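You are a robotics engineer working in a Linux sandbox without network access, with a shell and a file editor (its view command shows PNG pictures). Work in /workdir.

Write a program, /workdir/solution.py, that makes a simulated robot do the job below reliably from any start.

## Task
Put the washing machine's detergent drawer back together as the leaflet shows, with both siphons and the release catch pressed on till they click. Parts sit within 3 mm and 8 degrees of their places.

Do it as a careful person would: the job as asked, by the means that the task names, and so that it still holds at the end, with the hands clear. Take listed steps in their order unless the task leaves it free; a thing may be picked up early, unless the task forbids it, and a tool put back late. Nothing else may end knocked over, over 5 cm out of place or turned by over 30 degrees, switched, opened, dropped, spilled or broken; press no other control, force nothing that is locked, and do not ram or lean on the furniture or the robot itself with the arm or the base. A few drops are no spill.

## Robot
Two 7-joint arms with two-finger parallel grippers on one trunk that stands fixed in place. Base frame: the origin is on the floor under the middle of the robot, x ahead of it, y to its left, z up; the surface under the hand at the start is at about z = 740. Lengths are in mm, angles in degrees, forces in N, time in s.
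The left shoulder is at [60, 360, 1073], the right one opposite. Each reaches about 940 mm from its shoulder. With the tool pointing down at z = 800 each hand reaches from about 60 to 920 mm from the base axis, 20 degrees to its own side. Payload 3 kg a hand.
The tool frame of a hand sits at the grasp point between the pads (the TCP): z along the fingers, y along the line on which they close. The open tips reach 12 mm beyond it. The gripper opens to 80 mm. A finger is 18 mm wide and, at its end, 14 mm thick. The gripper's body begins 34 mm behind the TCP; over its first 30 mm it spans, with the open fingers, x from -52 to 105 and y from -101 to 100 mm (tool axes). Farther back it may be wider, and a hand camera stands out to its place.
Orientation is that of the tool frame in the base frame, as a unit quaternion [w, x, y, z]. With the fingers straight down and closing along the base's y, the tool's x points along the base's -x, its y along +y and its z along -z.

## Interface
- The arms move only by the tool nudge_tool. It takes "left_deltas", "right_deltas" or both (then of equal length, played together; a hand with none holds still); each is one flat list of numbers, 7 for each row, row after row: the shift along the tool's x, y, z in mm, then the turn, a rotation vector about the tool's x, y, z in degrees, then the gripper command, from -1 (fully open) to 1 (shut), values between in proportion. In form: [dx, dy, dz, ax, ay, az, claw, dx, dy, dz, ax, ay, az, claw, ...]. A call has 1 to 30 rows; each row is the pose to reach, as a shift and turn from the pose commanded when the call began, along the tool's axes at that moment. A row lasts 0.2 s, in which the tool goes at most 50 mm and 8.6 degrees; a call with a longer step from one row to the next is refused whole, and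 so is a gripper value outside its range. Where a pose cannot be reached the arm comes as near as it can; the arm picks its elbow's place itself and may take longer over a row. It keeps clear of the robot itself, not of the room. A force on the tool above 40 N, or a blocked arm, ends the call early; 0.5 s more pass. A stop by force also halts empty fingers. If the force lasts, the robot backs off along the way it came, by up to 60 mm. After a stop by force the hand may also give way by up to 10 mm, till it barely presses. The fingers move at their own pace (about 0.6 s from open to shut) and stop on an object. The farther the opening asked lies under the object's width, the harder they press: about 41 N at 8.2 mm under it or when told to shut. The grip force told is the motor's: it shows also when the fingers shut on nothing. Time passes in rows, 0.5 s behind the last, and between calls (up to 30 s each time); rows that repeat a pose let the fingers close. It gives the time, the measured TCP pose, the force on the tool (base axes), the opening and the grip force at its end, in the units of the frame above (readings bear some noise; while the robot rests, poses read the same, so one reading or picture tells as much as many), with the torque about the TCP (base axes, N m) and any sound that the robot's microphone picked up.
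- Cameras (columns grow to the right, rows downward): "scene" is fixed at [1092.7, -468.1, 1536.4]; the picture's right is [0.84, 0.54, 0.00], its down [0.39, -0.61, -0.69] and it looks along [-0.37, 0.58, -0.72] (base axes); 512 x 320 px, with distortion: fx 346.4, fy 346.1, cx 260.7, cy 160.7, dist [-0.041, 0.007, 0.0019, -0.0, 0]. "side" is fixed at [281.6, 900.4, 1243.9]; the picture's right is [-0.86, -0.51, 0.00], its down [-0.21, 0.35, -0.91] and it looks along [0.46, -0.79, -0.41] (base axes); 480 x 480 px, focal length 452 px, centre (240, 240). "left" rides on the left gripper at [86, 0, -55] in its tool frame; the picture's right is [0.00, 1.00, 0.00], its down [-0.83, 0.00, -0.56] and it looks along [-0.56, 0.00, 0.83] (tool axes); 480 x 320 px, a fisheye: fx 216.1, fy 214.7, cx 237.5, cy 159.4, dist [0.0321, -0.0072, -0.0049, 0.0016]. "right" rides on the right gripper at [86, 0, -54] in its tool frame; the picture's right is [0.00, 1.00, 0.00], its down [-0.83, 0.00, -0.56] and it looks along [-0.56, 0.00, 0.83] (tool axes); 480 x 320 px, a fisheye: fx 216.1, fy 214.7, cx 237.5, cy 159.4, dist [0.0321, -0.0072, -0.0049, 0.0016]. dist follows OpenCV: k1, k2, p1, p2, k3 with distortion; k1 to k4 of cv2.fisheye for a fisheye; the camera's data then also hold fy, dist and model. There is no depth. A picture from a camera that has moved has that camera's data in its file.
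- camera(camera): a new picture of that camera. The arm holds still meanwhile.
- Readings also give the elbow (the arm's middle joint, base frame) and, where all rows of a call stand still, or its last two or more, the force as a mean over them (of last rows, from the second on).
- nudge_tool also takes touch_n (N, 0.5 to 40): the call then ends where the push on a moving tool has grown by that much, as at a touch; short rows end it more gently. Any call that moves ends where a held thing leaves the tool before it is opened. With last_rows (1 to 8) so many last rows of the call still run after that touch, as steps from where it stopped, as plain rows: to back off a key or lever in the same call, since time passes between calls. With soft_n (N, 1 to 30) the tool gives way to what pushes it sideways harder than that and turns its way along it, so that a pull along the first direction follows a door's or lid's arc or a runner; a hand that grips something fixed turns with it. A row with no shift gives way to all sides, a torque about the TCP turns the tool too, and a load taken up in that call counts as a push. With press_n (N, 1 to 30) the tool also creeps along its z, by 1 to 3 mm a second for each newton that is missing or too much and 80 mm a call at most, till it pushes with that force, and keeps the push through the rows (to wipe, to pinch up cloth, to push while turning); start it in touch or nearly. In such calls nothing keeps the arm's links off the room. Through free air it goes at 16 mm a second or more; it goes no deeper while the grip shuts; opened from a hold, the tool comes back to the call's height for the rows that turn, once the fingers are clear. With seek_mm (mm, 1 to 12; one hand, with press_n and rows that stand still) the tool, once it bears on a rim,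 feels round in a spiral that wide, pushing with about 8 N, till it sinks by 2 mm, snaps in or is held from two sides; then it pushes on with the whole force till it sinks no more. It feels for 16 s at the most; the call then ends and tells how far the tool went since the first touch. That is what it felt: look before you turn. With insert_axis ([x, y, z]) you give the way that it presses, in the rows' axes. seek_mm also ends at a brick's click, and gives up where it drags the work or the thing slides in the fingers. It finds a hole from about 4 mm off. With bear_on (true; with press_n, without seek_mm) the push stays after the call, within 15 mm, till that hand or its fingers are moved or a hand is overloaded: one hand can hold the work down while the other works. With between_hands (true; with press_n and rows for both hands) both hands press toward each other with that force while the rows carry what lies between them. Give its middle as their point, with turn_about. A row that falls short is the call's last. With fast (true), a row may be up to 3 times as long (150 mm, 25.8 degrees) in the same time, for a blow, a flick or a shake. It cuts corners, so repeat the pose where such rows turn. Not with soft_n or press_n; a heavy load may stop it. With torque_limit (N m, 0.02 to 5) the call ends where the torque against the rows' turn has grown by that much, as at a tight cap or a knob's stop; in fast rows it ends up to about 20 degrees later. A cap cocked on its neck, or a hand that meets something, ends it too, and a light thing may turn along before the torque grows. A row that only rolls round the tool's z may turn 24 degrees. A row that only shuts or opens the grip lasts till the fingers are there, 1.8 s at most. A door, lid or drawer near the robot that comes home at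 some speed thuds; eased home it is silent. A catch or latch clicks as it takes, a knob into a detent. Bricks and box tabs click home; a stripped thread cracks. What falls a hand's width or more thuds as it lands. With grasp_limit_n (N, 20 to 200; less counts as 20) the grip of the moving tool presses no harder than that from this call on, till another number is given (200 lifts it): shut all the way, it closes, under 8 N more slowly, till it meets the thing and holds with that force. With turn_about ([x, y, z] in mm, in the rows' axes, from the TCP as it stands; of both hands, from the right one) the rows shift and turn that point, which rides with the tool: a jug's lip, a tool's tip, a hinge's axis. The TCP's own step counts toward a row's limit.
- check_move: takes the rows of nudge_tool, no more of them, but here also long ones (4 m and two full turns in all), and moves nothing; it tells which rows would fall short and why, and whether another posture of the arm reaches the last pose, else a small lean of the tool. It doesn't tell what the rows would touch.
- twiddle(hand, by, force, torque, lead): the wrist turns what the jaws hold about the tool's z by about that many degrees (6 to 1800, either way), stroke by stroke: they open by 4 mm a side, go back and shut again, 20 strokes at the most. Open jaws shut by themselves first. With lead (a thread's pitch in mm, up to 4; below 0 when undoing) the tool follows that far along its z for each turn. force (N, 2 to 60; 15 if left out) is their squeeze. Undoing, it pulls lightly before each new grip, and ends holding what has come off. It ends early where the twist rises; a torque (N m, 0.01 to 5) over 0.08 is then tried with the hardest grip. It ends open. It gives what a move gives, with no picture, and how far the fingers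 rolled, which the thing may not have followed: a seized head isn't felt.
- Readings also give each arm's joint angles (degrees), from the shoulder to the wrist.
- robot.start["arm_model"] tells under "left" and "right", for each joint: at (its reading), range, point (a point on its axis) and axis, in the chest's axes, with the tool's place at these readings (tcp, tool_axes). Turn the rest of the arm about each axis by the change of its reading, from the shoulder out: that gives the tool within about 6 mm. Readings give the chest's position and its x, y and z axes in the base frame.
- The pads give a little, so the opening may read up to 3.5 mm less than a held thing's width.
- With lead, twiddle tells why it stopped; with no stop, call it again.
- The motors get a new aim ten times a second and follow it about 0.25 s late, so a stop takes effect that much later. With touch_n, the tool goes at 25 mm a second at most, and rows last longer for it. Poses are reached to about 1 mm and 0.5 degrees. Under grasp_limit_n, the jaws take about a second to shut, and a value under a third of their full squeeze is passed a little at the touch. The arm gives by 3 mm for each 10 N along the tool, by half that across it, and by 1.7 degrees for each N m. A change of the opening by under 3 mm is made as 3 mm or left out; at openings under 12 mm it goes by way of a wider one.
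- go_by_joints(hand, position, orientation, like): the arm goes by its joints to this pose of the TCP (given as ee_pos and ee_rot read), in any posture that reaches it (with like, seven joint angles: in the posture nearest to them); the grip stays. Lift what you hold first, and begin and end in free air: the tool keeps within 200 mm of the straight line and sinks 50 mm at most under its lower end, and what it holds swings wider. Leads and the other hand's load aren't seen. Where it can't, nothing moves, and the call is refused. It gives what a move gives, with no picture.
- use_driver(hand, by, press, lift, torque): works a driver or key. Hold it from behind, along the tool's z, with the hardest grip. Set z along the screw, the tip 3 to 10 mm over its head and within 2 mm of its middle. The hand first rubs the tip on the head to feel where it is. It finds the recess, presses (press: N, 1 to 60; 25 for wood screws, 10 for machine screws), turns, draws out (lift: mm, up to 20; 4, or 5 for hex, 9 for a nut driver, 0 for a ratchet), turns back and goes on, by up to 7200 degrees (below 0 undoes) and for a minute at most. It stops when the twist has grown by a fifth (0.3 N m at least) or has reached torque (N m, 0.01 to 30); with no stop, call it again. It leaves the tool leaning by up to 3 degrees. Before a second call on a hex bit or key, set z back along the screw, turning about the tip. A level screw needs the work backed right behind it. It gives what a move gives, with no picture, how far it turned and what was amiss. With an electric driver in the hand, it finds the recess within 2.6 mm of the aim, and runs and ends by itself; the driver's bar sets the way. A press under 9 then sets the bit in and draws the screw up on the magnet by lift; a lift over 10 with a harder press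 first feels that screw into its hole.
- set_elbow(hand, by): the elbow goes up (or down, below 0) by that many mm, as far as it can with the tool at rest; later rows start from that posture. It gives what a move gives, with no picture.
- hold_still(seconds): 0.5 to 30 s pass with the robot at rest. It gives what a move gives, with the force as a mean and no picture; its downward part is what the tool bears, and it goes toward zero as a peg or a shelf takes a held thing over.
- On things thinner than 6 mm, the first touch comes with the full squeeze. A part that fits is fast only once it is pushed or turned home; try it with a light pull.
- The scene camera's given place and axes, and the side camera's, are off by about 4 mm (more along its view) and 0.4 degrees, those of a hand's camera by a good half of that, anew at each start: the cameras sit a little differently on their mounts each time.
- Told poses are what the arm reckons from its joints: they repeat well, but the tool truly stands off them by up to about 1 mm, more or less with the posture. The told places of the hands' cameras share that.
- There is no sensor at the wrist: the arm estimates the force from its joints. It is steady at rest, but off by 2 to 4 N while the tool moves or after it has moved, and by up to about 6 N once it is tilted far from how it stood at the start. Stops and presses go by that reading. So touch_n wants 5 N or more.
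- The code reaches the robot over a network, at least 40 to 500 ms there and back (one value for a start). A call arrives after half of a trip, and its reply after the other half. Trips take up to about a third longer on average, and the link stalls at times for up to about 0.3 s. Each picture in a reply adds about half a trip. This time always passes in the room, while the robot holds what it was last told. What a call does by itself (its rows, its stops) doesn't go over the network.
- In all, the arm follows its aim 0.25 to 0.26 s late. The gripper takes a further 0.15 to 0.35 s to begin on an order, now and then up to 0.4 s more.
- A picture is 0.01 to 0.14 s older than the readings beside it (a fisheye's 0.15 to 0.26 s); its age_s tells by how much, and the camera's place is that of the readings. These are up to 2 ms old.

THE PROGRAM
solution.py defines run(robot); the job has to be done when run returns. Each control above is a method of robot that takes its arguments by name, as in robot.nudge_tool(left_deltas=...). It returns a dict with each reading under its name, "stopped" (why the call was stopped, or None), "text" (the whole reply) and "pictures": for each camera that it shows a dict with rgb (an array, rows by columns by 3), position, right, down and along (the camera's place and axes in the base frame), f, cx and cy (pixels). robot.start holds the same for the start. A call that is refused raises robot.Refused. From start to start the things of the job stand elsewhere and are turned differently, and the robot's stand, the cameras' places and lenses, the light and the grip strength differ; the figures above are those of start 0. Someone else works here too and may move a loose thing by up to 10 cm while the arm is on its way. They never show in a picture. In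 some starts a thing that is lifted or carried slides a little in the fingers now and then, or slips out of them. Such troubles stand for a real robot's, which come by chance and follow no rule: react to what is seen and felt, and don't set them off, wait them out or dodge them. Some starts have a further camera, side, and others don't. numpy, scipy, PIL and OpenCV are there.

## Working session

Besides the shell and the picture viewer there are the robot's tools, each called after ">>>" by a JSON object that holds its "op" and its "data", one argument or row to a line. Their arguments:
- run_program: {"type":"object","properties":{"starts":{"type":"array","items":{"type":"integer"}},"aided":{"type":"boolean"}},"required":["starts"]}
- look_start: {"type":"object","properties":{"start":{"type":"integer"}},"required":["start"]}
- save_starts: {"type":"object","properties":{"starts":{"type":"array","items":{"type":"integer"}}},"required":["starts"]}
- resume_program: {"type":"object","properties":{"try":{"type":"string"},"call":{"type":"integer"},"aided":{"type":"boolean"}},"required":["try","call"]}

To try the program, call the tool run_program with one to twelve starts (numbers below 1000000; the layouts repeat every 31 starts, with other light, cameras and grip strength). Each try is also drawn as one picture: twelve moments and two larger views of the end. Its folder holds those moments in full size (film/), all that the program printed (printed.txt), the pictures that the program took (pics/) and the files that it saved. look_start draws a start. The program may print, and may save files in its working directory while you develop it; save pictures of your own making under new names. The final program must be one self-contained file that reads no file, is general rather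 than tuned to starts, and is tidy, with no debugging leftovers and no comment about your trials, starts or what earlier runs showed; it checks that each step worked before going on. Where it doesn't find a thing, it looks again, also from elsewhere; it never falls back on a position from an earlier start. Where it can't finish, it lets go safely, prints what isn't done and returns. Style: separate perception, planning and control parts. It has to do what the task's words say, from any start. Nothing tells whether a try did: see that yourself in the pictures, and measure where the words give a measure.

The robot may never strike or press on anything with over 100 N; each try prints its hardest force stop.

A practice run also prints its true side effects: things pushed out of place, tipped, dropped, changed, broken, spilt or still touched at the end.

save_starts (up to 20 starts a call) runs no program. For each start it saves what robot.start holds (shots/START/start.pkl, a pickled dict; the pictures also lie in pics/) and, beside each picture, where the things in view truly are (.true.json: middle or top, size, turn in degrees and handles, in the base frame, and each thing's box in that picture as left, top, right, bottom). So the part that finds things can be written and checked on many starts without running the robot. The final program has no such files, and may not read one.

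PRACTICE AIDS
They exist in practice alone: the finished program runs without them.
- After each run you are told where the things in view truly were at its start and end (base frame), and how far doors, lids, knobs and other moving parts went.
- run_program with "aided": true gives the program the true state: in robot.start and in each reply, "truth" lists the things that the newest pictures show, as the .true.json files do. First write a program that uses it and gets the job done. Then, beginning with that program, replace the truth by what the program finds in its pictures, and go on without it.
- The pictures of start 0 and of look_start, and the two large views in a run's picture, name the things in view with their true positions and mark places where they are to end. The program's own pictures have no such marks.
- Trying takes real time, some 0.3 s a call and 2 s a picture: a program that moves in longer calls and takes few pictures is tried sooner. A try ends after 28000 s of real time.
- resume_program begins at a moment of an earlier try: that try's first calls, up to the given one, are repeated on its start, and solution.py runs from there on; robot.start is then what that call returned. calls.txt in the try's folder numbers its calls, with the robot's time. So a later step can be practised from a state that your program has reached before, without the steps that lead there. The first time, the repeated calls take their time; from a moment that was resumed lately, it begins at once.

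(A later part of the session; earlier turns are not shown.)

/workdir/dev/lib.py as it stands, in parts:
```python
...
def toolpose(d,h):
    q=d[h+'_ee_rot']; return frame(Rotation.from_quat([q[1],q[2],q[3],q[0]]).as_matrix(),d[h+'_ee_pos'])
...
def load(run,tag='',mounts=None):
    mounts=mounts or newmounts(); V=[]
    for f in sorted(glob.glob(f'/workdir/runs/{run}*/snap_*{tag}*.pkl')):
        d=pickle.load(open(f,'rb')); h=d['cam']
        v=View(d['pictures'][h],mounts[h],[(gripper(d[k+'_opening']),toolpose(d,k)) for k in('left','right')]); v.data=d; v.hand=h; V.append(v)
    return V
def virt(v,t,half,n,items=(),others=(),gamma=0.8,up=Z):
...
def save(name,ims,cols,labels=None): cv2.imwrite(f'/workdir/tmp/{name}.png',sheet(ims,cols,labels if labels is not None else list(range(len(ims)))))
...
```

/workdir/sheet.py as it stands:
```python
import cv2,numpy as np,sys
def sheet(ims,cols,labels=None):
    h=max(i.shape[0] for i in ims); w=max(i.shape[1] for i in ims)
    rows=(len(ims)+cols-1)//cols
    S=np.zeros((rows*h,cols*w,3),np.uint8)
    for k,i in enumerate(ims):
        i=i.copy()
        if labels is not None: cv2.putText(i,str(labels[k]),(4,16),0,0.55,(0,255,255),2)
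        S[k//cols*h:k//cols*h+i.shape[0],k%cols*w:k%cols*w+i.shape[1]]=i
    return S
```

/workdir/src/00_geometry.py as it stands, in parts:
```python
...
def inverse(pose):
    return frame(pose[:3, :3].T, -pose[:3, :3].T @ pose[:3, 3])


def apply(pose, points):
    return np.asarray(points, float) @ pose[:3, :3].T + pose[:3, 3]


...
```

```bash
cd /workdir && cat src/20_perception.py src/30_kinematics.py src/50_rig.py
```

```text
# ======================================================================================
# Perception
# ======================================================================================

class Unknown:
    """A pose that is being estimated: base @ twist(delta) @ tail, where delta has the spread sigma."""

    def __init__(self, base, sigma, tail=np.eye(4), shape=None):
        self.base, self.sigma, self.tail, self.shape = base, np.array(sigma, float), tail, shape
        self.delta = np.zeros(6)
        self.support = self.count = 0
        self.spread = self.sigma

    @property
    def pivot(self):
        return self.base @ twist(self.delta)

    @property
    def pose(self):
        return self.pivot @ self.tail


class View:
    """A picture of a hand's fisheye camera."""
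    FIELD = np.radians(61)
    ARM_ERROR = (0.5, 0.5, 0.5, 0.08, 0.08, 0.08)

    def __init__(self, picture, mount, hands):
        axes = Rotation.from_matrix(np.column_stack([picture[k] for k in ("right", "down", "along")]))
        self.own = Unknown(frame(axes.as_matrix(), picture["position"]), self.ARM_ERROR)
        self.mount, self.hands, self.rgb = mount, hands, picture["rgb"]
        self.focal = np.array([picture["f"], picture["fy"]])
        self.centre = np.array([picture["cx"], picture["cy"]])
        self.lens = np.r_[np.array(picture["dist"])[::-1], 1]
        smooth = cv2.GaussianBlur(self.rgb.astype(np.float32) / 255, (0, 0), 0.6)
        self.lab = cv2.cvtColor(smooth, cv2.COLOR_RGB2Lab)

    @property
    def pose(self):
        return self.own.base @ twist(self.own.delta + self.mount.delta)

    def project(self, points):
        """The pixels of points, and whether they lie in the picture."""
        local = apply(inverse(self.pose), points)
        radius = np.hypot(local[..., 0], local[..., 1]) + 1e-9
        angle = np.arctan2(radius, local[..., 2])
        pixels = self.centre + self.focal * local[..., :2] * (angle * np.polyval(self.lens, angle ** 2) / radius)[..., None]
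        inside = (pixels > 3) & (pixels < np.array(self.rgb.shape[1::-1]) - 4)
        return pixels, (angle < self.FIELD) & inside.all(-1)

    def sees(self, points, others=(), margin=1.5):
        """Which points are in the picture and hidden neither by a hand nor by the other (shape, pose) pairs."""
        seen = self.project(points)[1]
        for shape, pose in (*self.hands, *others):
            back = inverse(pose)
            seen[seen] = ~shape.hides(apply(back, points[seen]), apply(back, self.pose[:3, 3]), margin)
        return seen

    def find_edges(self, points, tangent, across, span):
        """How many pixels across each model edge the picture's edge lies, and how clear it is."""
        scale = np.linalg.norm(points - self.pose[:3, 3], axis=1, keepdims=True) / self.focal[0]
        pixel, normal, side = self.project(np.stack([points, points + across * scale, points + tangent * scale]))[0]
        steps = np.arange(-span - 1, span + 1.01, 0.5)
        lines = pixel[:, None] + steps[:, None] * (normal - pixel)[:, None]
        profile = sum(sample(self.lab, lines + k * (side - pixel)[:, None]) for k in (-1, 0, 1)) / 3
        slope = np.linalg.norm(profile[:, 2:] - profile[:, :-2], axis=2)
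        left, peak, right = slope[:, :-2], slope[:, 1:-1], slope[:, 2:]
        merit = np.sqrt(peak) * np.exp(-(steps[2:-2] / span) ** 2) * ((peak > left) & (peak >= right))
        rows, best = np.arange(len(points)), merit.argmax(1)
        left, peak, right = left[rows, best], peak[rows, best], right[rows, best]
        offset = steps[2:-2][best] + 0.25 * np.clip((right - left) / (2 * peak - left - right + 1e-6), -1, 1)
        return offset, (merit.max(1) > 0) * peak ** 2 / (peak ** 2 + 3.0 ** 2), scale


def sample(image, pixels):
    return cv2.remap(image, pixels.astype(np.float32), None, cv2.INTER_LINEAR, borderMode=cv2.BORDER_REPLICATE)


def edge_terms(body, view, others, span):
    """The offsets of a body's visible edges in a view, their clarity, and their derivatives by both poses."""
    pose = body.pose
    points, tangent, across, contour, index = body.shape.outline(apply(inverse(pose), view.pose[:3, 3]))
    points, tangent, across = apply(pose, points), tangent @ pose[:3, :3].T, across @ pose[:3, :3].T
    seen = view.sees(points, others)
    if not seen.any():
        return None
    points, tangent, across = points[seen], tangent[seen], across[seen]
    offset, clarity, scale = view.find_edges(points, tangent, across, span)
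    clarity *= np.where(contour[seen] | (body.shape.edges[index[seen], 12] == 0), 1, 0.15)

    def derivative(about):
        moment = np.radians(np.cross(points - about[:3, 3], across))
        return np.c_[across @ about[:3, :3], moment @ about[:3, :3]] / scale
    return offset, clarity, derivative(body.pivot), -derivative(view.pose), index[seen]


def fit(bodies, views, others=(), spans=(5, 4, 3, 2, 1.5, 1.5), cameras=False, mounts=False):
    """Moves the bodies, and if asked the cameras and their mounts, till the models' edges meet the pictures'."""
    unknowns = [*bodies, *(v.own for v in views if cameras), *{id(v.mount): v.mount for v in views if mounts}.values()]
    slot = {id(u): slice(6 * k, 6 * k + 6) for k, u in enumerate(unknowns)}
    prior = np.concatenate([u.sigma for u in unknowns]) ** -2
    for span in spans:
        matrix, pull = np.diag(prior), -prior * np.concatenate([u.delta for u in unknowns])
        for body in bodies:
            body.support = body.count = 0
            around = [*others, *((b.shape, b.pose) for b in bodies if b is not body)]
            for view in views:
                terms = edge_terms(body, view, around, span)
                if terms is None:
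                    continue
                offset, clarity, by_body, by_camera = terms[:4]
                jacobian = np.zeros((len(offset), len(prior)))
                for unknown, block in ((body, by_body), (view.own, by_camera), (view.mount, by_camera)):
                    if id(unknown) in slot:
                        jacobian[:, slot[id(unknown)]] = block
                weighted = jacobian.T * (clarity / (1 + (offset / (0.5 * span)) ** 2) ** 2)
                matrix += weighted @ jacobian
                pull += weighted @ offset
                body.support += (clarity * np.exp(-offset ** 2)).sum()
                body.count += len(offset)
        covariance = np.linalg.inv(matrix)
        step = covariance @ pull
        for unknown in unknowns:
            unknown.delta = unknown.delta + step[slot[id(unknown)]]
            unknown.spread = np.sqrt(np.diag(covariance)[slot[id(unknown)]])


# ======================================================================================
# Planning
# ======================================================================================

class Arm:
    """The kinematics of one arm, for many joint vectors or poses at a time."""
    RELAXED = np.array([0, 10, 0, 115, 0, 55, 0.0])
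    STIFFNESS = np.array([0.05, 0, 1, 0, 0.25, 0, 0])

    def __init__(self, model, chest):
        self.reference, self.limits = np.array(model["at"]), np.array(model["range"])
        self.points, self.axes = apply(chest, model["point"]), unit(model["axis"]) @ chest[:3, :3].T
        self.tool = chest @ frame(Rotation.from_matrix(np.transpose(model["tool_axes"])).as_matrix(), model["tcp"])
        self.shoulder, elbow, wrist = self.points[[1, 3, 5]]

        def link(index, start, end, side, half_width, half_depth):
            along = unit(end - start)
            side = unit(side - along * (side @ along))
            pose = frame(np.column_stack([along, side, np.cross(along, side)]), (start + end) / 2)
            return index, pose, np.array([[np.linalg.norm(end - start) / 2, half_width, half_depth]])
        forearm, offset = unit(wrist - elbow), unit(np.cross(self.axes[5], self.axes[6]))
        offset *= np.sign(offset @ (self.points[6] - wrist))
        self.links = [link(2, self.shoulder, elbow + 60 * unit(elbow - self.shoulder), self.axes[3], 110, 75),
                      link(4, elbow - 60 * forearm, wrist + 50 * forearm, self.axes[5], 115, 55),
                      link(5, wrist - 45 * offset, wrist + 135 * offset, self.axes[5], 55, 65)]

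    def chain(self, joints):
        """How each link has moved from the reference posture, as an array (n, 7, 4, 4)."""
        turns = np.radians(np.atleast_2d(joints) - self.reference)[..., None] * self.axes
        moves = np.tile(np.eye(4), (*turns.shape[:2], 1, 1))
        moves[..., :3, :3] = Rotation.from_rotvec(turns.reshape(-1, 3)).as_matrix().reshape(-1, 7, 3, 3)
        moves[..., :3, 3] = self.points - np.einsum("nkij,kj->nki", moves[..., :3, :3], self.points)
        for k in range(1, 7):
            moves[:, k] = moves[:, k - 1] @ moves[:, k]
        return moves

    def forward(self, joints):
        return self.chain(joints)[:, 6] @ self.tool

    def blocks(self, joints):
        moves = self.chain(joints)
        return Blocks.join([Blocks.at(moves[:, k] @ pose, np.zeros((1, 3)), half) for k, pose, half in self.links])

    def _guess(self, poses):
        joints = np.tile(self.RELAXED, (len(poses), 1))
        joints[:, 0] = self.axes[0, 2] * heading((poses[:, :3, 3] - 150 * poses[:, :3, 2] - self.shoulder).T)
        change = self.forward(joints)[:, :3, :3].transpose(0, 2, 1) @ poses[:, :3, :3]
        roll = heading((change[:, 0, 0] + change[:, 1, 1], change[:, 1, 0] - change[:, 0, 1]))
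        middle = self.limits[6].mean()
        joints[:, 6] = middle + wrap(roll * np.sign(self.axes[6] @ self.tool[:3, 2]) - middle)
        return joints

    def solve(self, poses, seeds=None, margin=8):
        """Relaxed joint angles for tool poses, and which of the poses they reach with some room to spare."""
        joints = self._guess(poses) if seeds is None else np.array(seeds, float)
        low, high = self.limits.T + [[margin], [-margin]]
        low[3] = 33
        for iteration in range(24):
            moves = self.chain(joints)
            tool = moves[:, 6] @ self.tool
            axes = np.einsum("nkij,kj->nki", moves[..., :3, :3], self.axes)
            points = np.einsum("nkij,kj->nki", moves[..., :3, :3], self.points) + moves[..., :3, 3]
            jacobian = np.concatenate([np.cross(axes, tool[:, None, :3, 3] - points) / 300, axes], 2)
            turned = Rotation.from_matrix(poses[:, :3, :3] @ tool[:, :3, :3].transpose(0, 2, 1)).as_rotvec()
            error = np.c_[(poses[:, :3, 3] - tool[:, :3, 3]) / 300, turned]
            solver = jacobian @ np.linalg.inv(jacobian.transpose(0, 2, 1) @ jacobian + 1e-3 * np.eye(6))
            ease = np.radians(self.RELAXED - joints) * self.STIFFNESS * (iteration < 16)
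            step = ease + np.einsum("nki,ni->nk", solver, error - np.einsum("nki,nk->ni", jacobian, ease))
            step /= np.maximum(1, np.abs(step).max(1, keepdims=True) / 0.4)
            joints = np.clip(joints + np.degrees(step), low, high)
        return joints, np.linalg.norm(error, axis=1) < 0.004


# ======================================================================================
# Control
# ======================================================================================

class Setback(Exception):
    """A step did not work out; the job looks again and plans anew."""


class Rig:
    """The arms, the grippers and the hand cameras."""

    def __init__(self, robot):
        self.robot, self.reading = robot, robot.start
        chest = frame(np.transpose(robot.start["chest axes"]), robot.start["chest position"])
        self.arms = {hand: Arm(robot.start["arm_model"][hand], chest) for hand in HANDS}
        self.mounts = {hand: Unknown(np.eye(4), (2.5, 2.5, 2.5, 0.3, 0.3, 0.3)) for hand in HANDS}
        self.asked = {hand: WIDEST for hand in HANDS}
        self.clicks = 0

    def tool(self, hand):
        w, x, y, z = self.reading[f"{hand}_ee_rot"]
        return frame(Rotation.from_quat([x, y, z, w]).as_matrix(), self.reading[f"{hand}_ee_pos"])

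    def joints(self, hand):
        return np.array(self.reading[f"{hand}_joint angles"])

    def opening(self, hand):
        return self.reading[f"{hand}_opening"]

    def force(self, hand):
        return np.array(self.reading[f"{hand}_contact_force"])

    def _note(self, reply):
        self.reading = reply
        self.clicks += "click" in reply["text"].lower()
        return reply["stopped"]

    def _rows(self, hand, poses):
        back, claw = inverse(self.tool(hand)), 1 - 2 * self.asked[hand] / WIDEST
        return {f"{hand}_deltas": [float(v) for pose in poses for v in (*untwist(back @ pose), claw)]}

    def play(self, hand, poses, **options):
        """Runs through poses, one a row. Returns why it was stopped, if it was."""
        poses = list(poses)
        while poses:
            start = self.tool(hand)
            count = sum(1 for _ in itertools.takewhile(lambda pose: apart(start, pose)[1] < 160, poses[:30]))
            stop = self._note(self.robot.nudge_tool(**self._rows(hand, poses[:count]), **options))
            if stop:
                return stop
            if count < len(poses) and np.any(np.array(apart(self.tool(hand), poses[count])) > (50, 8.6)):
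                return "the arm fell short"
            poses = poses[count:]
        return None

    def follow(self, hand, path, speed, **options):
        """Moves along a path of close poses at speed (mm/s), starting and ending gently."""
        path = [self.tool(hand), *path]
        steps = np.array([untwist(inverse(a) @ b) for a, b in zip(path, path[1:])])
        lengths = np.maximum(np.linalg.norm(steps[:, :3], axis=1) / (0.2 * speed),
                             np.linalg.norm(steps[:, 3:], axis=1) / min(7.5, 0.06 * speed))
        marks = np.r_[0, np.cumsum(lengths + 1e-6)]
        count = int(np.ceil(marks[-1] + (1 if speed > 30 else 0)))
        pace = np.minimum(1, 0.5 * np.minimum(np.arange(count) + 1, count - np.arange(count))) if speed > 30 else np.ones(count)
        places = np.interp(np.cumsum(pace) / pace.sum() * marks[-1], marks, np.arange(len(path)))
        index = np.minimum(places.astype(int), len(steps) - 1)
        poses = [path[i] @ twist(steps[i] * (place - i)) for i, place in zip(index, places)]
        return self.play(hand, [*poses, path[-1]], **options)

    def grip(self, hand, opening):
        self.asked[hand] = float(np.clip(opening, 0, WIDEST))
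        self.play(hand, [self.tool(hand)] * 3)

    def rest(self, seconds=0.5):
        self._note(self.robot.hold_still(seconds=seconds))

    def look(self, hand):
        return self.view(hand, self.robot.camera(camera=hand))

    def view(self, hand, reply):
        hands = [(gripper(self.opening(h)), self.tool(h)) for h in HANDS]
        return View(reply["pictures"][hand], self.mounts[hand], hands)
```

```bash
cd /workdir && cat dev/dbg.py dev/lib.py dev/truth.py dev/e2.py
```

```text
# ---- development aids ----
import pickle as _pk, time as _tm
_LOG=open('log.txt','w'); _N=[0]; _T0=_tm.time()
def log(*a):
    print(*a,file=_LOG,flush=True)
class _Spy:
    def __init__(s,r): s.r=r; s.start=r.start; s.Refused=r.Refused; s.n=0; s.last=r.start; s.truth={}; s.see(r.start)
    def see(s,rep):
        for t in rep.get('truth',[]): s.truth[t['name']]=t
    def __getattr__(s,name):
        def f(**k):
            rep=getattr(s.r,name)(**k); s.n+=1; s.see(rep)
            if name=='camera':
                d=dict(s.last); d.update(rep); d.pop('arm_model',None); d['cam']=k['camera']; d['call']=s.n
                _pk.dump(d,open(f'snap_{_N[0]:03d}_.pkl','wb')); log(f'  [{s.n}] snap {_N[0]} {k["camera"]}'); _N[0]+=1
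            elif name=='check_move': log(f'  [{s.n}] check',rep['text'][:160])
            else:
                s.last=rep; h=k.get('hand') or ('left' if 'left_deltas' in k else 'right' if 'right_deltas' in k else getattr(s,'h','left')); s.h=h
                extra=[l for l in rep['text'].split('\n') if not l.startswith(('t:','left_','right_','chest','left joints','right joints'))]
                log(f'  [{s.n}] t={rep["t"]} {name[:5]} {h[0]} n={len(k.get(h+"_deltas",[]))//7}',{a:b for a,b in k.items() if 'deltas' not in a and a!='hand'} or '',rep[h+'_ee_pos'],'F',rep[h+'_contact_force'],'o',rep[h+'_opening'],'q',[round(x) for x in rep[h+'_joint angles']],*extra)
            return rep
        return f
np.set_printoptions(suppress=True,precision=2,linewidth=170)
def tpose(t):
    n=t['name']; P=shift(t['centre'][0],t['centre'][1],t['foot_top_z'][0])@turn(Z,t['yaw'])
    if 'shell' in n: return SHELL,P@shift(6,0,0),np.eye(4)
    if 'cover' in n: return COVER,P@shift(1,0,0),np.eye(4)
    if 'siphon' in n: return SIPHON,P,shift(14.5,0,9.5)@turn(Y,-90)
    if 'panel' in n: return PANEL,P@shift(1.5,0,0),np.eye(4)
    return {'release catch':CATCH,'liquid gate':PLATE,'fluff sieve':PLATE,'tab basket':BASKET,'slotted block':BLOCK}[n],P,np.eye(4)
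import glob,pickle,sys,os
os.environ.setdefault('OPENBLAS_NUM_THREADS','1')
sys.path.append('/workdir')
_src=''.join(open(f).read() for f in sorted(glob.glob('/workdir/src/[0-9]*.py')))
open('/workdir/tmp/all.py','w').write(_src)
exec(compile(_src,'/workdir/tmp/all.py','exec'))
from sheet import sheet
def toolpose(d,h):
    q=d[h+'_ee_rot']; return frame(Rotation.from_quat([q[1],q[2],q[3],q[0]]).as_matrix(),d[h+'_ee_pos'])
def newmounts(): return {h:Unknown(np.eye(4),(2,2,2,.3,.3,.3)) for h in('left','right')}
def load(run,tag='',mounts=None):
    mounts=mounts or newmounts(); V=[]
    for f in sorted(glob.glob(f'/workdir/runs/{run}*/snap_*{tag}*.pkl')):
        d=pickle.load(open(f,'rb')); h=d['cam']
        v=View(d['pictures'][h],mounts[h],[(gripper(d[k+'_opening']),toolpose(d,k)) for k in('left','right')]); v.data=d; v.hand=h; V.append(v)
    return V
def virt(v,t,half,n,items=(),others=(),gamma=0.8,up=Z):
    t=np.asarray(t,float); c=v.pose[:3,3]; a=unit(t-c); ex=unit(np.cross(a,up)); ey=np.cross(a,ex)
    hw,hh=half if isinstance(half,tuple) else (half,half); res=2*hw/n
    u,w=np.meshgrid(np.arange(-hw,hw,res),np.arange(-hh,hh,res))
    px=v.project(t+u[...,None]*ex+w[...,None]*ey)[0].astype(np.float32)
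    im=cv2.remap(v.rgb[...,::-1].copy(),px,None,cv2.INTER_CUBIC); im=(255*(im/255.)**gamma).astype(np.uint8)
    for k,(shape,pose) in enumerate(items):
        p=apply(pose,shape.outline(apply(inverse(pose),c))[0]); p=p[v.sees(p,[*others,*(x for j,x in enumerate(items) if j!=k)])]
        q=(p-c)/((p-c)@a)[:,None]*np.linalg.norm(t-c)
        for x,y in zip((q@ex+hw)/res,(q@ey+hh)/res): cv2.circle(im,(int(round(x*4)),int(round(y*4))),4,[(0,0,255),(255,0,255),(0,255,0)][k%3],-1,cv2.LINE_AA,2)
    return im
def save(name,ims,cols,labels=None): cv2.imwrite(f'/workdir/tmp/{name}.png',sheet(ims,cols,labels if labels is not None else list(range(len(ims)))))
def dims(bodyviews,span=2,others=()):
    """linear solve for face offsets; bodyviews: list of (Unknown, views)"""
    sh=bodyviews[0][0].shape; nb=len(sh.boxes); n=6*nb+7*len(sh.cylinders)
    A=np.eye(n)/3**2; b=np.zeros(n)
    for body,views in bodyviews:
      for v in views:
        t=edge_terms(body,v,others,span)
        if t is None: continue
        off,cl,jb,_,idx=t; E=sh.edges[idx]; m=jb[:,:3]@body.tail[:3,:3]; J=np.zeros((len(off),n))
        for i,e in enumerate(E):
            o=int(e[13])
            if o<0: continue
            if o<nb:
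                for nn in (e[6:9],e[9:12]):
                    ax=int(np.abs(nn).argmax()); J[i,6*o+2*ax+(nn[ax]>0)]=m[i,ax]
            else:
                k=6*nb+7*(o-nb); J[i,k:k+2]=m[i,:2]
                if not e[6:9].any(): J[i,k+2]=np.linalg.norm(m[i])
                else:
                    J[i,k+3+(e[8]>0)]=m[i,2]; c=sh.cylinders[o-nb]; rad=unit(np.r_[e[:2]-c[:2],0])
                    J[i,k+2 if rad@e[9:12]>0 else k+5+(e[8]>0)]=m[i]@rad
        w=cl/(1+(off/(0.5*span))**2)**2; A+=(J.T*w)@J; b+=(J.T*w)@off
    x=np.linalg.solve(A,b); s=np.sqrt(np.diag(np.linalg.inv(A)))
    f=lambda v,k: f'{v+x[k]:7.1f}'+(' ' if s[k]<.3 else '~' if s[k]<1 else '?')
    for o,bx in enumerate(sh.boxes): print('box',o,*[f(bx[k],6*o+k) for k in range(6)],'  d',np.round(x[6*o:6*o+6],1))
    for o,c in enumerate(sh.cylinders): print('cyl',o,*[f(c[k],6*nb+7*o+k) for k in range(7)])
np.set_printoptions(suppress=True,precision=2,linewidth=170)
import json
def truth(i):
    T={}
    for c in ['scene','right','left','side']:
        for t in json.load(open(f'/workdir/shots/{i}/pics/000_{c}.true.json'))['things']: T[t['name']]=t
    return T
CAM=frame(np.array([[0,1,0],[-0.8267,0,-0.5625],[-0.5625,0,0.8267]]).T,(86,0,-54.5))
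def line(a,b,n=40):
    d=untwist(inverse(a)@b); return [a@twist(d*k/n) for k in range(1,n+1)]
def run(robot):
    robot=_Spy(robot); rig=Rig(robot); T=robot.truth
    def go(h,P,speed=200,**k): return rig.follow(h,line(rig.tool(h),P),speed,**k)
    def up(h,z): P=rig.tool(h).copy(); P[2,3]=z; go(h,P)
    def over(h,P,z=900):
        up(h,max(z,rig.tool(h)[2,3])); Q=P.copy(); Q[2,3]=max(z,P[2,3]); 
        go(h,shift(*Q[:3,3])@DOWN); go(h,Q); go(h,P)
    def best(h,G):
        c=np.array([G,G@turn(Z,180)]); q,ok=rig.arms[h].solve(c); return c[np.argmin(np.abs(q[:,6]+45)+1000*~ok)]
    def aim(c,t):
        a=unit(np.subtract(t,c)); r=unit(np.cross(Z,a)); return frame(Rotation.from_matrix(np.column_stack([r,np.cross(a,r),a])@CAM[:3,:3].T).as_matrix())
    def watch(h,c,t):
        R=aim(c,t); go(h,shift(np.array(c)-R[:3,:3]@CAM[:3,3])@R); return rig.look(h)
    for name,h,G,w in (('siphon cover','left',shift(42.5,0,23)@DOWN,32),('front panel','left',shift(-8,0,62)@turn(Z,90)@DOWN,16),('release catch','right',shift(0,0,22)@DOWN,26),('liquid gate','right',shift(0,0,56)@turn(Z,90)@DOWN,12)):
        o='left' if h=='right' else 'right'; s=1 if h=='left' else -1
        up(o,1000); go(o,shift(450,-s*480,1050)@DOWN)
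        P=tpose(T[name])[1]; G=best(h,P@G)
        rig.grip(h,w+20); over(h,shift(0,0,50)@G); rig.look(h); go(h,G,60); rig.look(h); rig.grip(h,0); rig.look(h)
        go(h,shift(0,0,30)@G,60); rig.look(h)
        up(h,950); go(h,shift(560,s*60,1080)@DOWN); 
        for yaw,tilt in ((0,0),(s*45,0),(s*90,0),(0,45),(s*45,45),(s*90,45)):
            go(h,shift(560,s*60,1100)@turn(X,-s*tilt)@turn(Z,yaw)@DOWN)
            watch(o,(560,-s*130,1010),(560,s*50,1070)); 
        go(o,shift(450,-s*480,1050)@DOWN)
        over(h,shift(0,0,15)@G,950); go(h,shift(0,0,-3)@G,8,touch_n=6); rig.rest(); rig.grip(h,w+20); up(h,900)
        robot.set_elbow(hand=h,by=200); rig.rest()
    # move the shell
    h='left'; go('right',shift(450,-480,1050)@DOWN)
    P=tpose(T['detergent drawer shell'])[1]; G=best(h,P@shift(-27,0,38)@turn(Z,90)@DOWN)
    rig.grip(h,24); over(h,shift(0,0,50)@G); go(h,G,60); rig.grip(h,0); rig.look(h)
    go(h,shift(0,0,3)@G,30); go(h,shift(-70,-40,3)@G@turn(Z,35),80); rig.look(h); go(h,shift(-70,-40,0)@G@turn(Z,35),20); rig.grip(h,24); up(h,900); rig.look(h)
```

```bash
cd /workdir && cat runs/008_start30/log.txt | cut -c1-400 | tail -n +151; cat runs/008_start30/calls.txt | head -20; python -c "
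import pickle
for k in (19,20,21,22,23,24,30):
    d=pickle.load(open(f'runs/008_start30/snap_{k:03d}_.pkl','rb'))
    print(k,d['t'],[ (t['name'],t['centre'],t['yaw']) for t in d['truth'] if 'catch' in t['name']])
d=pickle.load(open('shots/30/start.pkl','rb'))
"; cat shots/30/pics/000_scene.true.json | python -c "
import json,sys
for t in json.load(sys.stdin)['things']: print(t)"
```

```text
  [151] t=280.4 nudge r n=10  [560.3, -59.6, 1079.6] F [1.0, 1.3, -2.3] o 11.3 q [75, 8, -46, 110, 7, 65, 26]
  [152] t=281.8 nudge r n=3  [560.0, -59.6, 1100.2] F [-0.4, 1.5, -1.7] o 11.3 q [75, 7, -46, 108, 5, 67, 27]
  [153] t=285.9 nudge l n=17  [560.1, 53.9, 1078.5] F [-0.2, 1.3, 0.6] o 36.3 q [141, -8, -123, 127, 84, 62, -129]
  [154] snap 34 left
  [155] t=288.9 nudge r n=9  [559.5, -59.5, 1099.5] F [-0.3, 1.7, -1.0] o 11.3 q [76, 7, -47, 108, 6, 67, 72]
  [156] t=290.2 nudge l n=3  [560.0, 54.1, 1078.0] F [-1.0, 2.0, 1.6] o 36.3 q [141, -8, -123, 127, 84, 62, -129]
  [157] snap 35 left
  [158] t=293.2 nudge r n=9  [560.6, -59.9, 1100.5] F [-0.5, 0.7, -0.9] o 11.0 q [81, 8, -53, 108, 7, 68, 116]
  [159] t=294.6 nudge l n=3  [559.9, 54.0, 1078.0] F [-0.7, 2.2, 1.8] o 36.3 q [141, -8, -123, 127, 84, 62, -129]
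  [160] snap 36 left
  [161] t=298.9 nudge r n=16  [559.6, -60.2, 1099.6] F [0.9, 1.0, -1.7] o 11.0 q [108, -17, -81, 126, 36, 42, 0]
  [162] t=300.3 nudge l n=3  [559.8, 54.0, 1078.0] F [0.3, 2.2, 1.7] o 36.3 q [140, -8, -123, 128, 85, 62, -129]
  [163] snap 37 left
  [164] t=303.0 nudge r n=8  [560.4, -60.3, 1100.1] F [-0.5, 2.5, -2.9] o 11.0 q [104, -8, -79, 124, 47, 49, 38]
  [165] t=304.4 nudge l n=3  [559.9, 54.0, 1078.0] F [-1.2, 2.0, 2.2] o 36.3 q [140, -8, -123, 127, 84, 62, -129]
  [166] snap 38 left
  [167] t=307.3 nudge r n=9  [559.8, -59.2, 1100.1] F [0.4, 0.3, -1.7] o 11.0 q [96, -5, -72, 124, 50, 50, 82]
  [168] t=308.7 nudge l n=3  [559.9, 54.0, 1078.0] F [-0.8, 1.6, 1.8] o 36.3 q [140, -8, -123, 127, 84, 62, -129]
  [169] snap 39 left
  [170] t=313.2 nudge l n=17  [448.7, 479.9, 1049.9] F [0.0, -0.4, 0.0] o 36.3 q [104, 40, -126, 144, 34, 67, -45]
  [171] t=314.6 nudge r n=3  [559.9, -59.1, 1100.1] F [0.6, 0.6, -1.6] o 11.0 q [96, -5, -72, 124, 50, 50, 82]
  [172] t=318.6 nudge r n=16  [810.5, -160.4, 948.6] F [-0.5, 1.0, -1.2] o 11.0 q [40, 63, -52, 54, 46, 80, -1]
  [173] t=320.5 nudge r n=6  [812.8, -158.4, 950.5] F [0.4, 0.8, -1.7] o 11.0 q [41, 65, -56, 54, 50, 81, 22]
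  [174] t=322.5 nudge r n=6  [811.6, -158.8, 817.4] F [-0.1, 1.8, -1.6] o 11.0 q [41, 74, -52, 56, 54, 70, 21]
  [175] t=325.0 nudge r n=13 {'touch_n': 6} [811.4, -159.1, 807.0] F [-0.7, 0.5, 0.5] o 11.0 q [41, 75, -52, 56, 54, 69, 21] stopped in row 9 (right hand): the force on the tool changed by as much as was asked; the commanded pose now lies on the row's line, as far along as the tool got
  [176] t=326.2 hold_ r n=0 {'seconds': 0.5} [811.4, -159.0, 807.0] F [-0.7, 0.6, 0.5] o 11.0 q [41, 75, -52, 56, 54, 69, 21]
  [177] t=328.0 nudge r n=3  [811.4, -159.1, 807.0] F [-0.7, 0.5, 0.5] o 32.2 q [41, 75, -52, 56, 54, 69, 21]
  [178] t=329.7 nudge r n=5  [812.4, -159.3, 900.3] F [-0.9, 0.8, -1.8] o 32.2 q [41, 67, -53, 56, 50, 76, 22]
  [179] t=331.6 set_e r n=0 {'by': 200} [812.2, -159.2, 900.0] F [0.5, 0.1, -1.9] o 32.2 q [24, 56, -16, 59, 15, 67, 33] right hand out of reach, approached as far as the arm can: row 1
  [180] t=332.9 hold_ r n=0 {'seconds': 0.5} [812.2, -159.0, 899.9] F [0.5, 0.3, -1.9] o 32.2 q [24, 56, -16, 59, 15, 67, 33]
  [181] t=336.6 nudge r n=15  [449.6, -480.1, 1051.4] F [-0.1, 0.3, -1.5] o 32.2 q [12, -26, -28, 145, -14, 59, -6]
  [182] t=338.2 nudge l n=3  [448.5, 479.9, 1050.1] F [1.0, -0.1, -0.1] o 24.4 q [104, 40, -126, 144, 34, 67, -45]
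  [183] t=339.6 nudge l n=3  [448.5, 479.9, 1050.1] F [0.9, -0.1, -0.2] o 24.4 q [104, 40, -126, 144, 34, 67, -45]
  [184] t=343.5 nudge l n=16  [636.8, 9.9, 899.5] F [0.9, 0.8, 0.5] o 24.4 q [80, 56, -64, 94, 54, 66, 2]
  [185] t=346.9 nudge l n=13  [636.3, 10.6, 901.0] F [0.9, 1.0, 0.2] o 24.4 q [74, 48, -53, 95, 44, 60, -70]
  [186] t=348.4 nudge l n=4  [636.7, 10.9, 827.2] F [0.1, -0.1, 0.4] o 24.4 q [72, 54, -49, 94, 49, 55, -73]
  [187] t=350.6 nudge l n=7  [635.8, 10.0, 778.7] F [0.3, 1.9, 1.2] o 24.4 q [69, 58, -45, 93, 51, 51, -73]
  [188] t=352.4 nudge l n=3  [635.9, 9.9, 778.8] F [0.6, 1.6, 1.4] o 2.8 q [69, 58, -45, 93, 51, 51, -73]
  [189] snap 40 left
  [190] t=353.9 nudge l n=2  [636.7, 10.7, 779.6] F [-0.4, 0.5, -2.6] o 2.8 q [70, 59, -46, 93, 52, 51, -73]
  [191] t=356.7 nudge l n=10  [566.6, -30.0, 782.3] F [1.1, 0.6, -1.6] o 2.8 q [75, 51, -41, 103, 47, 45, -102]
  [192] snap 41 left
  [193] t=358.4 nudge l n=3  [566.6, -30.0, 778.8] F [-1.0, 1.3, 1.3] o 2.8 q [75, 52, -41, 102, 47, 44, -103]
  [194] t=360.2 nudge l n=3  [566.7, -30.1, 777.5] F [-0.2, 1.5, 0.9] o 23.7 q [75, 52, -40, 102, 47, 44, -103]
  [195] t=362.2 nudge l n=6  [566.4, -29.6, 900.7] F [-0.8, -0.3, -1.2] o 23.7 q [82, 40, -51, 105, 38, 54, -98]
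  [196] snap 42 left
1 1.5 s nudge_tool
2 4.0 s nudge_tool
3 5.8 s nudge_tool
4 7.2 s nudge_tool
5 9.7 s nudge_tool
6 12.9 s nudge_tool
7 14.7 s nudge_tool
8 14.9 s camera
9 17.3 s nudge_tool
10 17.6 s camera
11 20.0 s nudge_tool
12 20.2 s camera
13 22.1 s nudge_tool
14 22.4 s camera
15 24.4 s nudge_tool
16 27.6 s nudge_tool
17 29.0 s nudge_tool
18 33.4 s nudge_tool
19 33.6 s camera
20 36.3 s nudge_tool
19 140.3 [('release catch', [709.0, -231.0, 751.0], 107.0)]
20 183.7 [('release catch', [701.0, -168.0, 751.0], 108.0)]
21 186.2 [('release catch', [697.0, -141.0, 751.0], 105.0)]
22 188.6 [('release catch', [697.0, -141.0, 751.0], 105.0)]
23 190.7 [('release catch', [697.0, -141.0, 751.0], 105.0)]
24 203.0 [('release catch', [697.0, -141.0, 751.0], 105.0)]
30 268.7 [('release catch', [697.0, -141.0, 751.0], 105.0)]
{'name': 'detergent drawer shell', 'centre': [657.0, 15.0, 760.0], 'size': [252.0, 150.0, 40.0], 'yaw': 13.0, 'tilt': 0, 'foot_top_z': [740.0, 780.0], 'box': [206, 132, 292, 220]}
{'name': 'liquid gate', 'centre': [812.0, -159.0, 774.0], 'size': [12.0, 45.0, 57.0], 'yaw': -114.0, 'tilt': 0, 'foot_top_z': [746.0, 803.0], 'box': [164, 162, 181, 176]}
{'name': 'fluff sieve', 'centre': [783.0, -222.0, 774.0], 'size': [12.0, 45.0, 57.0], 'yaw': -114.0, 'tilt': 0, 'foot_top_z': [746.0, 803.0], 'box': [158, 144, 175, 157]}
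{'name': 'tab basket', 'centre': [817.0, -420.0, 767.0], 'size': [69.0, 44.0, 55.0], 'yaw': 150.0, 'tilt': 0, 'foot_top_z': [740.0, 795.0], 'box': [109, 117, 133, 139]}
{'name': 'siphon cover', 'centre': [539.0, 378.0, 750.0], 'size': [177.0, 52.0, 20.0], 'yaw': 109.0, 'tilt': 0, 'foot_top_z': [740.0, 760.0], 'box': [344, 203, 411, 242]}
{'name': 'front panel', 'centre': [698.0, 364.0, 773.0], 'size': [30.0, 170.0, 66.0], 'yaw': 5.0, 'tilt': 0, 'foot_top_z': [740.0, 806.0], 'box': [312, 230, 376, 282]}
{'name': 'blue siphon', 'centre': [535.0, 165.0, 749.0], 'size': [19.0, 19.0, 29.0], 'yaw': 118.0, 'tilt': 90, 'foot_top_z': [740.0, 759.0], 'box': [311, 172, 322, 181]}
{'name': 'green siphon', 'centre': [658.0, -297.0, 749.0], 'size': [19.0, 19.0, 29.0], 'yaw': -37.0, 'tilt': 90, 'foot_top_z': [740.0, 759.0], 'box': [178, 118, 188, 125]}
{'name': 'release catch', 'centre': [709.0, -231.0, 751.0], 'size': [38.0, 26.0, 22.0], 'yaw': 107.0, 'tilt': 0, 'foot_top_z': [740.0, 762.0], 'box': [177, 134, 191, 146]}
{'name': 'slotted block', 'centre': [797.0, -190.0, 750.0], 'size': [120.0, 60.0, 20.0], 'yaw': -114.0, 'tilt': 0, 'foot_top_z': [740.0, 760.0], 'box': [157, 148, 187, 186]}
```

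View /workdir/runs/008_start30/film.png

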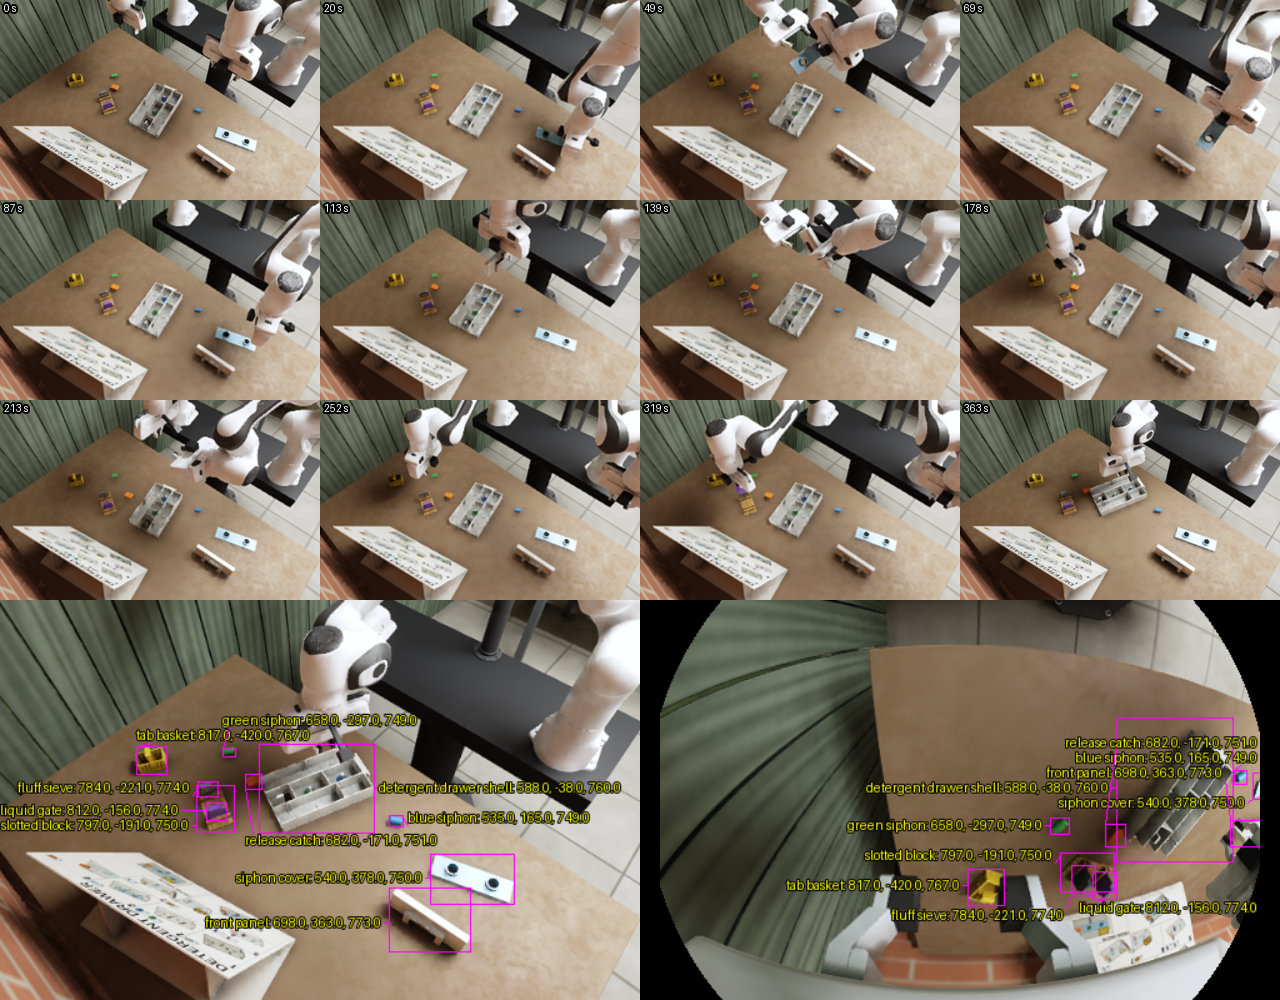

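```bash
cd /workdir && cat > dev/t4.py <<'E'
exec(open('/workdir/dev/lib.py').read())
V=load('008')
def crops(idx,hand,half,off):
    ims=[]
    for k in idx:
        v=V[k]; t=apply(toolpose(v.data,hand),off)
        ims.append(virt(v,t,half,480,gamma=0.6))
    return ims
save('a',crops(range(4,10),'left',(100,70),(0,0,15)),3)
save('b',crops(range(14,20),'left',(100,70),(0,0,35)),3)
save('c',crops(range(34,40),'right',(55,50),(0,0,25)),3)
for k in list(range(0,20))+list(range(30,40)):
    d=V[k].data; 
    for t in d['truth']:
        if t['name']==('siphon cover' if k<10 else 'front panel' if k<20 else 'liquid gate'):
            h='left' if k<20 else 'right'
            print(k,t['name'],apply(inverse(toolpose(d,h)),t['centre']),t['yaw'],t['tilt'],d[h+'_opening'],d[h+'_grasp_force'])
E
python dev/t4.py
```

```text
0 siphon cover [-44.16   0.58  63.23] 109.0 0 52.0 0.0
1 siphon cover [-43.08   0.58  13.11] 109.0 0 52.0 0.0
2 siphon cover [-44.01   0.26  13.17] 109.0 0 30.1 32.9
3 siphon cover [-43.72  -0.2   13.13] 109.0 1 30.1 33.1
4 siphon cover [-44.08  -0.37  13.64] 180.0 1 30.1 32.5
5 siphon cover [-43.47  -0.6   13.28] -135.0 0 30.1 32.7
6 siphon cover [-44.08  -0.17  12.86] -90.0 1 30.1 33.3
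7 siphon cover [-44.24   0.04  14.82] 179.0 45 30.1 32.4
8 siphon cover [-43.77   0.27  15.17] -146.0 47 30.1 33.0
9 siphon cover [-43.53   0.07  15.37] -90.0 48 30.1 33.3
10 front panel [-0.05  7.77 77.96] 5.0 0 36.1 0.0
11 front panel [-0.01  6.49 29.91] 5.0 0 36.1 0.1
12 front panel [-0.1   6.38 29.61] 5.0 1 17.7 33.0
13 front panel [ 0.52  6.12 30.21] 5.0 1 17.7 32.8
14 front panel [-0.7   5.66 29.69] 90.0 0 17.7 33.1
15 front panel [-0.38  5.64 29.39] 135.0 0 17.7 33.8
16 front panel [-0.79  5.65 35.99] 174.0 0 17.5 33.2
17 front panel [-0.35  5.45 35.31] 90.0 45 17.5 33.1
18 front panel [-0.22  5.67 35.79] 144.0 45 17.5 33.2
19 front panel [ 0.25  5.15 35.65] 180.0 45 17.5 33.3
30 liquid gate [-0.1  -0.36 77.8 ] -114.0 0 32.2 0.0
31 liquid gate [ 0.54  0.34 27.8 ] -114.0 0 32.2 0.2
32 liquid gate [ 0.45  0.27 26.9 ] -114.0 1 11.3 32.2
33 liquid gate [ 0.73  0.85 27.3 ] -114.0 1 11.3 32.7
34 liquid gate [ 1.1   0.57 26.89] -90.0 1 11.3 33.3
35 liquid gate [ 0.73  0.06 27.6 ] -135.0 1 11.3 33.2
36 liquid gate [ 0.86  0.54 32.5 ] 180.0 1 11.0 32.8
37 liquid gate [ 0.91 -0.3  31.67] -91.0 45 11.0 32.9
38 liquid gate [ 0.97  0.29 32.25] -144.0 45 11.0 32.7
39 liquid gate [ 0.84  0.1  32.03] 180.0 44 11.0 32.8
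```

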